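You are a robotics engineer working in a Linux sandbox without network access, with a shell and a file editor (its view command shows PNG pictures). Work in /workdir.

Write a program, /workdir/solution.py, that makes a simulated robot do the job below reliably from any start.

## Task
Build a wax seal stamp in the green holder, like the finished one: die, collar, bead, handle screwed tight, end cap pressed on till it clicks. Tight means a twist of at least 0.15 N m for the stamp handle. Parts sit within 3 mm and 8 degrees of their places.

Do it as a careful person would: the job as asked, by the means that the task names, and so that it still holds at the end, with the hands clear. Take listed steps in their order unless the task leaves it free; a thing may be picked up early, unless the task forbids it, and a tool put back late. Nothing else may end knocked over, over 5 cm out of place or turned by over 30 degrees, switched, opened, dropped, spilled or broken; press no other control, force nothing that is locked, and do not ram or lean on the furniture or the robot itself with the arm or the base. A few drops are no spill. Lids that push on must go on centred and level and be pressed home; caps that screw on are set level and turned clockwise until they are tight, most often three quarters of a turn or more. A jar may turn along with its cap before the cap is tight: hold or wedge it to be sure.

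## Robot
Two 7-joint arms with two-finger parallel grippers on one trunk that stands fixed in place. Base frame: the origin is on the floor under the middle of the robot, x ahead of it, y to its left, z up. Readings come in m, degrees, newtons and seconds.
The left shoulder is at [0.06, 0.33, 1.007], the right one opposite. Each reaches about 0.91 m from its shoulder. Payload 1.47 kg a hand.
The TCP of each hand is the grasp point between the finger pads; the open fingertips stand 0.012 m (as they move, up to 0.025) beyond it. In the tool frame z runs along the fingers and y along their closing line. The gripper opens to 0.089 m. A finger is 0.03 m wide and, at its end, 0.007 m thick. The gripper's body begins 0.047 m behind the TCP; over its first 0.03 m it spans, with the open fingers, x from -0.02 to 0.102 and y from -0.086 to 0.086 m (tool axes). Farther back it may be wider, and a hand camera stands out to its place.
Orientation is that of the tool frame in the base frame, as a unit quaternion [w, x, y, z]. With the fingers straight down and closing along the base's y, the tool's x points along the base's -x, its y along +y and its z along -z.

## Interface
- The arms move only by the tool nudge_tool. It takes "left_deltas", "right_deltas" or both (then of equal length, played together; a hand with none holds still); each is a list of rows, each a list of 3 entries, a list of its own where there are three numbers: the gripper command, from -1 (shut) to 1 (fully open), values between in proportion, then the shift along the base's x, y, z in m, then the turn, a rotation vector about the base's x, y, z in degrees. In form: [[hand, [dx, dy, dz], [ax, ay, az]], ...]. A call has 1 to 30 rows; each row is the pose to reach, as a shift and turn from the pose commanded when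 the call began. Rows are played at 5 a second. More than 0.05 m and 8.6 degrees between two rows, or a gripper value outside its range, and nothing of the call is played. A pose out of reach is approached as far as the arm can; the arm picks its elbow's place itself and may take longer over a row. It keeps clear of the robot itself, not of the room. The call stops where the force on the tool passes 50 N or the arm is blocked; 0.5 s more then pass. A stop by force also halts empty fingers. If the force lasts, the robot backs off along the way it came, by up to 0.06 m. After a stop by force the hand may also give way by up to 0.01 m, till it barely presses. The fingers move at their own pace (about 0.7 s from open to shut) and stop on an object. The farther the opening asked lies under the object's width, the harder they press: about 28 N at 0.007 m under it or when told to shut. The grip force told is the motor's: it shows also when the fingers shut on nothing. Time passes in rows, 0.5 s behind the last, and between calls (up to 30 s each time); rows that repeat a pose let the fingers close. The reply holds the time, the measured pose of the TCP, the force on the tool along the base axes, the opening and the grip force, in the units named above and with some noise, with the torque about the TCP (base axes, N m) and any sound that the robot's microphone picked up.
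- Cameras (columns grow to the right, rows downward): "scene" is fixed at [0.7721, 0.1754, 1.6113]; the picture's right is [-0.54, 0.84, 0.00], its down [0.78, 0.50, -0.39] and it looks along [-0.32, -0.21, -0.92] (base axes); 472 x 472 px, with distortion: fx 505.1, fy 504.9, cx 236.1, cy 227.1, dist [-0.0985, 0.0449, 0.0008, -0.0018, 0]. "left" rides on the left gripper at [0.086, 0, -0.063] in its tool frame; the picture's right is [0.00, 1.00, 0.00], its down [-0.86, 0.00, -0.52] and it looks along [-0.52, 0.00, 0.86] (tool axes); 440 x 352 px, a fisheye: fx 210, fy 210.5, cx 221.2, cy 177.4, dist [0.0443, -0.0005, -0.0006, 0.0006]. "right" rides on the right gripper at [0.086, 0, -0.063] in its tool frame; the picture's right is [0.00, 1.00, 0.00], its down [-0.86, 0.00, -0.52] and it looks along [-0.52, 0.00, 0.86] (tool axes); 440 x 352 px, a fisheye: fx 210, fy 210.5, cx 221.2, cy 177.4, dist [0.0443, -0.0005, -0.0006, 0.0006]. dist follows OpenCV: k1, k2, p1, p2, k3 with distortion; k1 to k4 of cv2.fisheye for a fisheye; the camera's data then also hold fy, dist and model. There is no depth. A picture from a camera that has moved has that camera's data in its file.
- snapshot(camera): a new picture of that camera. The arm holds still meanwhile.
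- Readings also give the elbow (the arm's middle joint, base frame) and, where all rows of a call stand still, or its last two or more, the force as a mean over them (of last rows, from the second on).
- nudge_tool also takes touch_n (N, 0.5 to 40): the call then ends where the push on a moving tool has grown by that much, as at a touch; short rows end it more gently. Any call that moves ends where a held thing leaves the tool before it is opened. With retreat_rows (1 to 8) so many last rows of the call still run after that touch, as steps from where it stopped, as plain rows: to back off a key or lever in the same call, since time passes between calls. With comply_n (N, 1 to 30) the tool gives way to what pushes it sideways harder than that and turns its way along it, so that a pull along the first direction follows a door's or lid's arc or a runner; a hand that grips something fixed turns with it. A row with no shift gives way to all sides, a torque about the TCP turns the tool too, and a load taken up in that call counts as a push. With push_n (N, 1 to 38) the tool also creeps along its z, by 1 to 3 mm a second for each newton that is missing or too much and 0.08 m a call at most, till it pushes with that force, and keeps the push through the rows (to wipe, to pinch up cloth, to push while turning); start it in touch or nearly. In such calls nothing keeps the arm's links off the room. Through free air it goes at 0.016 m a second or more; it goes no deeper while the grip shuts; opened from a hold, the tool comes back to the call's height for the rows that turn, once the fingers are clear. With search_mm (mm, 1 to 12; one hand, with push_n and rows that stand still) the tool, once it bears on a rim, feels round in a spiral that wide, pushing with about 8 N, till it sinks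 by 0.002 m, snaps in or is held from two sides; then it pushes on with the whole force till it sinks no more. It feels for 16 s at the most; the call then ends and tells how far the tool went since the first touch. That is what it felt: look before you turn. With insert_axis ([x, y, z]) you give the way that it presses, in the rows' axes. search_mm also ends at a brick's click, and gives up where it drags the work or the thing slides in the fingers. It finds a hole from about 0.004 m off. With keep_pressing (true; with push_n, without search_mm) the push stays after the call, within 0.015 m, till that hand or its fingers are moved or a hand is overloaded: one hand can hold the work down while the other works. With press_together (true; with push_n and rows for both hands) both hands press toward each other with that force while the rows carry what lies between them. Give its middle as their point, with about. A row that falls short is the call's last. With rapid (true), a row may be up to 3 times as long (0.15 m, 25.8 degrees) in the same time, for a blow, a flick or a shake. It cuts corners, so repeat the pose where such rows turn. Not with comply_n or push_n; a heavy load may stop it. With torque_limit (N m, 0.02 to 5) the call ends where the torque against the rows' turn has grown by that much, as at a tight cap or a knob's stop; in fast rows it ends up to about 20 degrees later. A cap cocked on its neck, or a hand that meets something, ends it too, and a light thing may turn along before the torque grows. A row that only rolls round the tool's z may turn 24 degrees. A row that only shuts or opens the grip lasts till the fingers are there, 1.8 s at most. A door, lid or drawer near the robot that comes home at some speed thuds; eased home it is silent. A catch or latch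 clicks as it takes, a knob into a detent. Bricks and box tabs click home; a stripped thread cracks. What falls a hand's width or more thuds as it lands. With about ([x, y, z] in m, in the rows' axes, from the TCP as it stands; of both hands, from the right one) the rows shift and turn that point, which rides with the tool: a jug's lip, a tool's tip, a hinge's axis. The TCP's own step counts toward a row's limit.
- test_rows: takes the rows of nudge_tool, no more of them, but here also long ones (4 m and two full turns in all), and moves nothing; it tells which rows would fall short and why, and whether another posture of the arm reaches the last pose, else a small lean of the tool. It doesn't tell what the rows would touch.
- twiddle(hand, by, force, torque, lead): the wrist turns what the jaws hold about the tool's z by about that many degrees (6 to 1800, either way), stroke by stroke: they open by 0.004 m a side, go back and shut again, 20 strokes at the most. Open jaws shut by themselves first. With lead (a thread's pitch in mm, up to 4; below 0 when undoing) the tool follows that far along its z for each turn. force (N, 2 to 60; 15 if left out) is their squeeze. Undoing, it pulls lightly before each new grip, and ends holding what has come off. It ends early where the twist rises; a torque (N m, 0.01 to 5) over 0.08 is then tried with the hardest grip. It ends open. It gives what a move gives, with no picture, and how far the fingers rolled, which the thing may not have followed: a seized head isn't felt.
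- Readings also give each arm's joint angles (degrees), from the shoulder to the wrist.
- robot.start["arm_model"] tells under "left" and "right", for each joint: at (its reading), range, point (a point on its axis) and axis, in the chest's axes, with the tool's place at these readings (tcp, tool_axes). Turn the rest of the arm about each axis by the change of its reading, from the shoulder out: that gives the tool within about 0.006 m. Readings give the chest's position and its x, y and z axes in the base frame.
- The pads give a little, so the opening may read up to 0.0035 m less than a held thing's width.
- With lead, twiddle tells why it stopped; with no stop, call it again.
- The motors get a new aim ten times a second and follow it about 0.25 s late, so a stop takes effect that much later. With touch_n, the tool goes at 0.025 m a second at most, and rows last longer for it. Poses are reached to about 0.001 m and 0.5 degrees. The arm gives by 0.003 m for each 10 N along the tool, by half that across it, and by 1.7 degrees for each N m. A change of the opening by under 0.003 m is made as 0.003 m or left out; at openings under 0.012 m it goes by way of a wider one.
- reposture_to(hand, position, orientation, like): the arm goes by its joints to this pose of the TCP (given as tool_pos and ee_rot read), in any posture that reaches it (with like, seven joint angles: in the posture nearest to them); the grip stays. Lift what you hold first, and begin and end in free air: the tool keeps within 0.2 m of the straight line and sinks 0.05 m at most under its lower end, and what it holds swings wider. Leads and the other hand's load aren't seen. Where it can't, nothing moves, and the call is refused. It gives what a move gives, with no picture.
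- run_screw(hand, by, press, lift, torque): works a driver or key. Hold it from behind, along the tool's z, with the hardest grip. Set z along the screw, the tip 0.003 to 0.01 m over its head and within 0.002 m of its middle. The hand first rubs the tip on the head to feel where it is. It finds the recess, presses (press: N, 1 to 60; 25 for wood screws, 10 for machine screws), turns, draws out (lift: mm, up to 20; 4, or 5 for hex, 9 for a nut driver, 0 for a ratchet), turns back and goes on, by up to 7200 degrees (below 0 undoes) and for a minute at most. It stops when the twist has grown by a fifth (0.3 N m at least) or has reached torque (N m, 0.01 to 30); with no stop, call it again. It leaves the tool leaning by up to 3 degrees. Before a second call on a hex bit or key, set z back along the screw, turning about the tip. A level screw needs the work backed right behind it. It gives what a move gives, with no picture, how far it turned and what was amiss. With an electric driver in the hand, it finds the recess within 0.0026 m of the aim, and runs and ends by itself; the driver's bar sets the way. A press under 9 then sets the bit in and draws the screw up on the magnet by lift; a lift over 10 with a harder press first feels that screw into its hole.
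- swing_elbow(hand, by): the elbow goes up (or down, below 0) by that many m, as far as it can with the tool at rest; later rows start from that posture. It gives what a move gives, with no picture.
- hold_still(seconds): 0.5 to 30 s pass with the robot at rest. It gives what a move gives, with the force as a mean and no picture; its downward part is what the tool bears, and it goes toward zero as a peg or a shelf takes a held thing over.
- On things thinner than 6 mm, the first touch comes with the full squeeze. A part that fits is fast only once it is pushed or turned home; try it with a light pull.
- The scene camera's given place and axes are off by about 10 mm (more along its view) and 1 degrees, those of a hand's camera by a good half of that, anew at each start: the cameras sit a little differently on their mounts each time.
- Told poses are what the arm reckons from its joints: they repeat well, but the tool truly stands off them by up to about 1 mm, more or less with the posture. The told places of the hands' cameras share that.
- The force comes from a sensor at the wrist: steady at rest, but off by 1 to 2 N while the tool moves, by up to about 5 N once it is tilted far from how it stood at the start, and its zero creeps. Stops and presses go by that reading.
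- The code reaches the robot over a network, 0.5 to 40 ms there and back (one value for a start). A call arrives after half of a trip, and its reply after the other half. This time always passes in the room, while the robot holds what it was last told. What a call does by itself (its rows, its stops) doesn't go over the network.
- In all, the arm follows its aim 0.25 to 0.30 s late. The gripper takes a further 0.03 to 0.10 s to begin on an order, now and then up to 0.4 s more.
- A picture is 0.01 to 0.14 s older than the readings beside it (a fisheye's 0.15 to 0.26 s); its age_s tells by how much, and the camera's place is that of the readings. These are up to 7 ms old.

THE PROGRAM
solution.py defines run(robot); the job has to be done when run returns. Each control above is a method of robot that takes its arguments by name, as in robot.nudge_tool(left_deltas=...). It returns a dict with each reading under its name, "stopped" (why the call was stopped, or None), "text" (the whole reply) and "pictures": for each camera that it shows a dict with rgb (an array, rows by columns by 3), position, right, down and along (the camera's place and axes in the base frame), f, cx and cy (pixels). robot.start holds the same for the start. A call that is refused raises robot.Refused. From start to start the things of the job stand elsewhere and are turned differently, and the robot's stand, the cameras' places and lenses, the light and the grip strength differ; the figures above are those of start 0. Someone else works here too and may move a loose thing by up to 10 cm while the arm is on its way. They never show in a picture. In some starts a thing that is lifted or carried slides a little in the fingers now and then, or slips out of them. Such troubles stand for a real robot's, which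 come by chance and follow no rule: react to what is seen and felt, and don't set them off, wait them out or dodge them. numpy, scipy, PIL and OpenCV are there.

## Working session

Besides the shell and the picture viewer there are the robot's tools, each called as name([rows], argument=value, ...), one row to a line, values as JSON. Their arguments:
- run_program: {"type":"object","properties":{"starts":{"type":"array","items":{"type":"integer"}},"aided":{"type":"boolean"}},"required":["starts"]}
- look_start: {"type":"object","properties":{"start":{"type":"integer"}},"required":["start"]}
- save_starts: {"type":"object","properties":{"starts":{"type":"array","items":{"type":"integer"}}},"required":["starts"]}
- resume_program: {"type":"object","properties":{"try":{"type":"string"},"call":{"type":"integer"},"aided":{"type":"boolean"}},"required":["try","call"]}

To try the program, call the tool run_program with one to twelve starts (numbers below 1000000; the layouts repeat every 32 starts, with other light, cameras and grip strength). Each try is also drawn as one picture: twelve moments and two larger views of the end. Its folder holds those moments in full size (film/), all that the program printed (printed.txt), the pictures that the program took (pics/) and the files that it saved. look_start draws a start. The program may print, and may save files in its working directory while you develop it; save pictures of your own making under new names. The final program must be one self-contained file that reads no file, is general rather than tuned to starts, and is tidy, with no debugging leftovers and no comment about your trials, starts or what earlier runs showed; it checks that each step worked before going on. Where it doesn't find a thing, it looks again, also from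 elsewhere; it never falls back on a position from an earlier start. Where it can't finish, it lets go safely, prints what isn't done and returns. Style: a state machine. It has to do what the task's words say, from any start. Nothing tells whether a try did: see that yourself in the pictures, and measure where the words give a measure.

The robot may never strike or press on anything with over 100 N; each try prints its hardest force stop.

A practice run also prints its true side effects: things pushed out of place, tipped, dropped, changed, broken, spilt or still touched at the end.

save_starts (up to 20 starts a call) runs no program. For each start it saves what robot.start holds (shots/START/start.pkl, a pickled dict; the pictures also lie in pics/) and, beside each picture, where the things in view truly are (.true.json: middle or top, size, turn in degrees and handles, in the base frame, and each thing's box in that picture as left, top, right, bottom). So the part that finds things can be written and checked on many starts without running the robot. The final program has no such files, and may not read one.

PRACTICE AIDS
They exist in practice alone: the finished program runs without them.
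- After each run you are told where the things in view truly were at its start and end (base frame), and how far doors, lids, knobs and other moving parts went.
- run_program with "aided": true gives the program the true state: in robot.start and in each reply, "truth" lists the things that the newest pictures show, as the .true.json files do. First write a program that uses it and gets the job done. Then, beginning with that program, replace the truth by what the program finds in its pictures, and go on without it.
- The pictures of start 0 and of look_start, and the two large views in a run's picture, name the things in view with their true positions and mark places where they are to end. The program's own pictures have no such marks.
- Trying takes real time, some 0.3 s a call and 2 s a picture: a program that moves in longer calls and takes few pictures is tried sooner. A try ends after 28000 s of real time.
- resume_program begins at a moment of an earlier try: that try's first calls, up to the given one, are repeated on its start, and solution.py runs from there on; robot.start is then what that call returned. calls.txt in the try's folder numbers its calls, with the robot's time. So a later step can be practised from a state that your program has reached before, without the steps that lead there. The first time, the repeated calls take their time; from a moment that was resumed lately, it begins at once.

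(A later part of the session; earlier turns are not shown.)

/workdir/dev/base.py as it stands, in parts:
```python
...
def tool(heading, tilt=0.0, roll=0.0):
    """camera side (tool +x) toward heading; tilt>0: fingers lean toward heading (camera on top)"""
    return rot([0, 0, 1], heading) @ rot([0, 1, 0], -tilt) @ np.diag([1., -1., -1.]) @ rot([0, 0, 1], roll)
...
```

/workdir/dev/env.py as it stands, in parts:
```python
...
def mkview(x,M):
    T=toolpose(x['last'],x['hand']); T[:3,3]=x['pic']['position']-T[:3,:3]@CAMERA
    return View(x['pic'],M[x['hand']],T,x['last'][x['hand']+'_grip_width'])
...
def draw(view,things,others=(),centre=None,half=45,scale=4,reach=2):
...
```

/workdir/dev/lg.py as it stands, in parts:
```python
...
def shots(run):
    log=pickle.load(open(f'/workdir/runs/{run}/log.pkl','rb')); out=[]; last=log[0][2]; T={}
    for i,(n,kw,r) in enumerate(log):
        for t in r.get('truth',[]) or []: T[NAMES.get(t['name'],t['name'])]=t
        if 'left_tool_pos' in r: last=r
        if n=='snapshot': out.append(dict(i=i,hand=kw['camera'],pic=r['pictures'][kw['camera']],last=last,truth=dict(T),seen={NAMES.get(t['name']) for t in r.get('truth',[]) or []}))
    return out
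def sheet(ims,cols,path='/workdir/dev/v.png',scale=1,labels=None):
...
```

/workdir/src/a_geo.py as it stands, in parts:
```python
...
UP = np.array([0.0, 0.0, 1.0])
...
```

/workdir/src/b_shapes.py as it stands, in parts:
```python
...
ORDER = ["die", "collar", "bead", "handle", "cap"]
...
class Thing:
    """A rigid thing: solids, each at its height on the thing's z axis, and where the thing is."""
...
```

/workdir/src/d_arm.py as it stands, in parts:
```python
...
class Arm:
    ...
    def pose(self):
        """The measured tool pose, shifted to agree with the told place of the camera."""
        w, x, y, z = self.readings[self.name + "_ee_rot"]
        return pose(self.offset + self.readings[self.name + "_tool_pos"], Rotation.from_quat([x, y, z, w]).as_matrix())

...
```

```bash
cd /workdir; for s in 2 3 4; do echo == $s; grep -v "^\[\|^find\|above" runs/015_start$s/trace.txt | cut -c1-130; done
```

```text
== 2
die left mount [-14.   0.   0.] [-26.  -0.   0.]
   pic 27 true-believed [ 74.8 -12.9  -0.5] tilt 0 yaw 126.0
near 0.0 [ 1.  -0.6  0. ]
die left mount [2. 0. 0.] [-12.  -0.   0.]
   pic 34 true-believed [-0.3  1.5 -0.5] tilt 0 yaw 126.0
near 0.94 [-0.8 -0.2  0. ]
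   pic 38 true-believed [0.5 1.9 0.5] tilt 0 yaw 126.0
hold [-0.1   0.42  0.  ] 0.9 [0.52]
   pic 40 true-believed [0.4 1.3 0.3] tilt 0 yaw 112.0
hold [0.15 0.11 0.  ] 0.6 [0.63]
base [-0.53 -0.36  0.  ] [0.93]
   first [-0.18  0.15] entry -4.4 rest 0.4
   pic 45 true-believed [ 1.1  2.4 -0.5] tilt 0 yaw 113.0
collar left mount [-11.   0.   0.] [-25.  -0.   0.]
   pic 48 true-believed [-0.1  0.9  0. ] tilt 0 yaw -93.0
near 1.0 [-0.6 -0.7  0. ]
   pic 52 true-believed [0.5 1.4 0. ] tilt 0 yaw -93.0
hold [-0.52  1.1   0.  ] 0.0 [1.]
   pic 54 true-believed [0.6 2.  0.2] tilt 0 yaw -107.0
hold [ 0.24 -0.14 -0.  ] 0.0 [0.92]
base [0.22 0.62 0.  ] [0.89]
   first [ 0.4  -0.13] entry -36.2 rest 0.2
   pic 60 true-believed [0.4 1.9 0.4] tilt 0 yaw -107.0
bead left mount [-7.  0.  0.] [-25.  -0.   0.]
   pic 63 true-believed [-0.7  1.1 -0.5] tilt 0 yaw -84.0
near 0.96 [-0.8 -0.7  0. ]
   pic 67 true-believed [ 0.1  1.5 -0.5] tilt 0 yaw -84.0
hold [-0.23  0.73 -0.  ] 0.0 [0.77]
   pic 69 true-believed [1.6 1.8 0.1] tilt 0 yaw -102.0
hold [ 0.59 -0.12  0.  ] 0.0 [0.91]
base [-0.18 -1.06  0.  ] [0.84]
   first [ 0.8  -0.09] entry -23.7 rest 0.5
   pic 74 true-believed [ 0.2  1.9 -0.3] tilt 0 yaw -102.0
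handle right stand [-65. -35.   0.] [43. 47.  0.]
   pic 78 true-believed [0.6 2.7 0.7] tilt 82 yaw 116.0
near 0.79 [-2.9  3.   0. ]
   pic 84 true-believed [-1.2 -3.3 -0.1] tilt 4 yaw -138.0
handle left mount [-13.   0.   0.] [-25.  -0.   0.]
   pic 92 true-believed [-1.9 -2.2  0. ] tilt 0 yaw -139.0
near 0.89 [-1.7 -3.9  0. ]
   pic 96 true-believed [ 0.7  1.9 -0. ] tilt 0 yaw -138.0
hold [-0.49  0.31  0.  ] 0.0 [0.75]
   pic 98 true-believed [ 1.1  2.4 -0. ] tilt 1 yaw -150.0
hold [-0.02  0.23  0.  ] 0.1 [0.71]
base [-1.36  0.59  0.  ] [0.75]
   first [-0.03  0.23] entry -5.7 rest 0.3
twiddle 540.0 None 62.0
twiddle 540.0 None 59.8
   stopped: the twist at the wrist rose to the torque asked for
twiddle 311.0 the twist at the wrist rose to the torque asked for 58.7
   stopped: the twist at the wrist rose to the torque asked for
tighten 10.0 the twist at the wrist rose to the torque asked for 58.8
   pic 105 true-believed [1.4 0.2 1.2] tilt 0 yaw -172.0
   pic 108 true-believed [ 1.5  0.4 -0. ] tilt 0 yaw -172.0
cap right mount [25. 15.  0.] [34. 15.  0.]
   pic 113 true-believed [0.1 1.6 0. ] tilt 0 yaw 20.0
near 0.93 [1.2 2.8 0. ]
   pic 117 true-believed [-0.1 -2.2 -0. ] tilt 0 yaw 19.0
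hold [-0.08  0.48 -0.02] 0.0 [0.54]
   pic 119 true-believed [-0.8 -1.9  0.4] tilt 0 yaw 28.0
hold [-0.25  0.18 -0.06] 0.0 [0.69]
base [1.74 1.81 0.  ] [0.94]
   pic 121 true-believed [-0.2 -1.5 -0.1] tilt 0 yaw 28.0
hold [ 0.1  -0.15  0.03] 0.0 [0.72]
base [0.19 0.14 0.  ] [0.91]
   first [0.37 0.44] entry -5.4 rest -0.7
press None None 112.7 [-0.4, -0.7, 8.7]
   heard snap
press snap None 110.6 [-1.2, -1.3, 16.2]
   pic 129 true-believed [-0.9 -0.9  0. ] tilt 0 yaw 25.0
The stamp is built.
== 3
die left mount [-7.  0.  0.] [-17.  -0.   0.]
   pic 27 true-believed [-0.8  0.8 -0.5] tilt 0 yaw -177.0
near 0.94 [-0.7 -0.5  0. ]
   pic 31 true-believed [-0.2  0.5  0.5] tilt 0 yaw -177.0
hold [-0.57  0.47 -0.  ] 0.4 [0.74]
   pic 33 true-believed [0.  1.6 0.6] tilt 0 yaw 173.0
hold [ 0.3   0.03 -0.  ] 0.7 [0.52]
base [-0.12  0.07  0.  ] [0.98]
   first [0.27 0.2 ] entry -2.5 rest 2.3
   search [ 3.47 -1.  ] rest -1.7 [-8.8, 5.7, 9.3]
   pic 39 true-believed [-3.8  2.3 -0.5] tilt 0 yaw 173.0
collar left mount [-8.  0.  0.] [-26.  -0.   0.]
   pic 42 true-believed [-1.1  1.4  0. ] tilt 0 yaw -174.0
near 1.0 [-0.8  0.1  0. ]
   pic 46 true-believed [-0.4  0.3 -0. ] tilt 0 yaw -164.0
hold [ 0.6   0.58 -0.  ] 0.0 [1.]
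   pic 48 true-believed [-0.   1.4 -0.1] tilt 0 yaw 179.0
hold [ 0.16 -0.04 -0.  ] 0.0 [1.]
base [-3.28  0.66  0.  ] [0.81]
   first [-0.49 -0.65] entry -36.6 rest -0.2
   pic 54 true-believed [1.  3.3 0.4] tilt 0 yaw 179.0
bead left mount [-23.  20.   0.] [-26.  20.   0.]
   pic 57 true-believed [ 0.1  2.4 -0.5] tilt 0 yaw 76.0
near 0.98 [-0.4  0.7  0. ]
   pic 61 true-believed [-0.7  0.4  0.5] tilt 0 yaw 76.0
hold [-0.1   0.6  -0.04] 0.0 [0.95]
   pic 63 true-believed [ 0.3  1.3 -0.2] tilt 0 yaw 73.0
hold [0.02 0.24 0.01] 0.0 [0.99]
base [ 0.75 -0.    0.  ] [0.26]
   pic 65 true-believed [-0.3  2.  -0.8] tilt 0 yaw 73.0
hold [-0.12 -0.19 -0.04] 0.0 [0.99]
base [-0.05 -0.02  0.  ] [0.35]
   first [-0.23  0.  ] entry -23.9 rest 0.3
   pic 70 true-believed [ 0.   1.6 -0.3] tilt 0 yaw 73.0
handle left stand [ 40. -35.   0.] [-5. 47.  0.]
   pic 73 true-believed [-0.4  1.2  0.7] tilt 82 yaw -140.0
near 0.93 [ 1.1 -2.2  0. ]
   pic 78 true-believed [-0.4  1.3  1.2] tilt 2 yaw 172.0
handle left mount [-5.  0.  0.] [-26.  -0.   0.]
   pic 84 true-believed [-0.4  2.2  0. ] tilt 0 yaw 171.0
near 0.9 [0.1 0.7 0. ]
   pic 88 true-believed [-0.6  1.   0. ] tilt 0 yaw 171.0
hold [-0.67  0.71  0.  ] 0.0 [0.81]
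   pic 90 true-believed [0.5 1.6 0. ] tilt 0 yaw 150.0
hold [ 0.58 -0.19 -0.  ] 0.1 [0.72]
base [ 0.32 -0.16  0.  ] [0.66]
   pic 92 true-believed [-0.3  1.7 -0.9] tilt 0 yaw 150.0
hold [-0.1   0.13  0.  ] 0.1 [0.72]
base [0.51 0.19 0.  ] [0.62]
   first [-0.03 -0.28] entry -0.5 rest 5.5
   search [-1.73  0.62] rest -3.5 [-0.5, -1.5, 8.1]
twiddle 540.0 None 59.9
twiddle 540.0 None 58.4
   stopped: the twist at the wrist rose to the torque asked for
twiddle 310.0 the twist at the wrist rose to the torque asked for 57.9
   stopped: the twist at the wrist rose to the torque asked for
tighten 15.0 the twist at the wrist rose to the torque asked for 58.1
   pic 100 true-believed [-1.9 -0.1  1.9] tilt 0 yaw 132.0
   pic 103 true-believed [-1.5  0.7 -0. ] tilt 0 yaw 132.0
cap left mount [-17.   0.   0.] [-26.  -0.   0.]
   pic 107 true-believed [-0.6  1.8  0. ] tilt 0 yaw 34.0
near 0.9 [-0.2  0.2  0. ]
   pic 111 true-believed [-0.5  0.4 -0. ] tilt 0 yaw 35.0
hold [-0.88  0.09  0.  ] 0.0 [0.79]
   pic 113 true-believed [-0.1  0.5 -0. ] tilt 0 yaw 26.0
hold [0.33 0.39 0.  ] 0.0 [0.97]
base [-0.89 -1.08  0.  ] [0.94]
   first [ 0.12 -0.28] entry -4.7 rest -0.0
press None None 113.0 [-0.9, 0.5, 9.5]
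   heard snap
press snap None 111.4 [-2.7, 2.3, 20.1]
   pic 121 true-believed [-0.1  1.1  0. ] tilt 0 yaw 28.0
The stamp is built.
== 4
die right mount [4. 0. 0.] [35. -0.  0.]
   pic 26 true-believed [-2.1 -0.1 -0.5] tilt 0 yaw -168.0
near 0.57 [-3.1 -1.6  0. ]
   pic 30 true-believed [0.9 0.8 0.5] tilt 0 yaw -168.0
hold [-0.84  0.03  0.  ] 0.1 [0.55]
   pic 32 true-believed [1.8 1.4 0.2] tilt 0 yaw -136.0
hold [-0.23  0.13  0.  ] 0.3 [0.81]
base [-2.37 -1.72  0.  ] [1.]
   first [-0.06 -0.09] entry -0.7 rest 4.1
   search [-0.46 -4.59] rest -1.7 [-0.7, 10.3, 7.1]
   pic 38 true-believed [ 0.9  1.8 -0.5] tilt 0 yaw -135.0
collar right mount [20. 15.  0.] [32. 15.  0.]
   pic 41 true-believed [-2.6  1.7  0. ] tilt 0 yaw -165.0
near 0.92 [-3.9  0.3  0. ]
   pic 45 true-believed [1.5 1.9 0. ] tilt 0 yaw -165.0
hold [-0.27  0.43 -0.07] 0.0 [0.54]
   pic 47 true-believed [1.2 1.8 0.3] tilt 0 yaw -153.0
hold [ 0.16 -0.65  0.04] 0.0 [0.46]
base [-2.24 -1.12  0.  ] [0.56]
   pic 49 true-believed [ 1.6  1.5 -0.3] tilt 0 yaw -153.0
hold [-0.04  0.01 -0.01] 0.0 [0.47]
base [2.15 1.41 0.  ] [0.65]
   first [0.24 0.98] entry -36.1 rest 0.3
   pic 55 true-believed [1.7 1.6 0.4] tilt 0 yaw -153.0
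bead right mount [23.  0.  0.] [32. -0.  0.]
   pic 58 true-believed [-2.2 -0.3 -0.5] tilt 0 yaw -102.0
near 0.98 [-3.1 -2.2  0. ]
   pic 62 true-believed [1.8 1.3 0.5] tilt 2 yaw -102.0
hold [-0.73  0.58  0.  ] 0.0 [0.63]
   pic 64 true-believed [1.7 2.7 0.8] tilt 2 yaw -93.0
hold [-0.05 -0.41 -0.  ] 0.0 [0.74]
base [0.28 0.01 0.  ] [0.7]
   first [ 0.62 -0.47] entry -0.9 rest 23.3
   search [-1.28 -1.67] rest -3.8 [0.4, 3.2, 8.3]
   pic 70 true-believed [ 1.5  1.7 -0.3] tilt 0 yaw -101.0
handle right stand [-44. -25.   0.] [30. 57.  0.]
   pic 73 true-believed [-1.5 -0.5  0.7] tilt 82 yaw 136.0
near 0.72 [-3.4 -0.8  0. ]
   pic 78 true-believed [0.2 1.9 2.6] tilt 0 yaw -152.0
handle left mount [-36.   0.   0.] [-25.  -0.   0.]
   pic 86 true-believed [0.5 1.  0. ] tilt 0 yaw -153.0
near 0.84 [1.2 1.6 0. ]
   pic 90 true-believed [-0.7 -0.6 -0. ] tilt 0 yaw -153.0
hold [-0.46  0.11 -0.  ] 0.0 [0.63]
   pic 92 true-believed [ 0.  -0.7  1.1] tilt 0 yaw -142.0
hold [ 0.06  0.07 -0.  ] 0.0 [0.46]
base [2.7  1.26 0.  ] [0.69]
   pic 94 true-believed [-0.5  0.1  0.7] tilt 0 yaw -142.0
hold [ 0.03  0.02 -0.  ] 0.0 [0.39]
base [ 1.67 -2.09  0.  ] [0.42]
   first [ 0.23 -0.26] entry -0.6 rest 5.4
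   stopped: stopped in row 3 (left hand): it sank and bears again, or is held from two sides; the commanded pose is now the measur
   search [-3.57  1.44] rest -1.0 [0.9, 0.1, 0.7]
twiddle 540.0 None 61.7
twiddle 540.0 None 60.7
   stopped: the twist at the wrist rose to the torque asked for
twiddle 353.0 the twist at the wrist rose to the torque asked for 60.9
   stopped: the twist at the wrist rose to the torque asked for
tighten 2.0 the twist at the wrist rose to the torque asked for 61.2
   pic 102 true-believed [-0.6 -0.5 -1.2] tilt 0 yaw -167.0
   pic 105 true-believed [-0.6 -1.2 -0. ] tilt 0 yaw -167.0
cap right mount [17.  8.  0.] [32.  8.  0.]
   pic 109 true-believed [-2.4  0.1  0. ] tilt 0 yaw 105.0
near 0.88 [-3.4 -1.5  0. ]
   pic 113 true-believed [ 0.9  1.1 -0. ] tilt 0 yaw 105.0
hold [-0.19 -0.07 -0.03] 0.0 [0.71]
   pic 115 true-believed [0.8 2.  0.5] tilt 0 yaw 120.0
hold [0.35 0.39 0.05] 0.0 [0.53]
base [-1.28 -2.72  0.  ] [0.85]
   pic 117 true-believed [ 0.4  1.4 -0.1] tilt 0 yaw 120.0
hold [-0.05  0.14 -0.01] 0.0 [0.5]
base [0.4  0.04 0.  ] [0.9]
   first [ 0.25 -0.04] entry -4.8 rest -0.1
press None None 113.2 [-1.1, -0.5, 7.5]
   heard snap
press snap None 109.2 [-2.1, -0.5, 14.7]
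   pic 125 true-believed [0.2 1.5 0. ] tilt 0 yaw 119.0
The stamp is built.
```

```bash
cd /workdir/dev; cat > al.py <<'E'
from env import *
def state(run,i):
    log=pickle.load(open(f'/workdir/runs/{run}/log.pkl','rb'))
    x=[s for s in shots(run) if s['i']==i][0]; J=log[i][2]['job']; v=mkview(x,J['mounts'])
    T={n:Thing(n,p) for n,p in J['things'].items()}
    if J['hold'] is not None: T[ORDER[len(J['built'])]].pose=v.tool@J['hold']
    return v,T,J,x
if __name__=='__main__':
    ims=[];L=[]
    for a in sys.argv[1:]:
        run,i=a.split(':'); v,T,J,x=state(run,int(i))
        c=T['holder'].pose[:3,3]+UP*0.06
        th=[T[n] for n in ['holder']+ORDER[:len(J['built'])+1]]
        ims.append(draw(v,th,list(T.values()),centre=c,half=55,scale=4)); L.append(a)
    sheet(ims,4,labels=L)
E
python3 al.py 015_start1:32 015_start1:48 015_start1:54 015_start1:65 015_start1:67 015_start1:88 015_start1:122 015_start1:124 015_start4:47 015_start4:92 015_start4:94 015_start4:115
```

```text
(no output)
```

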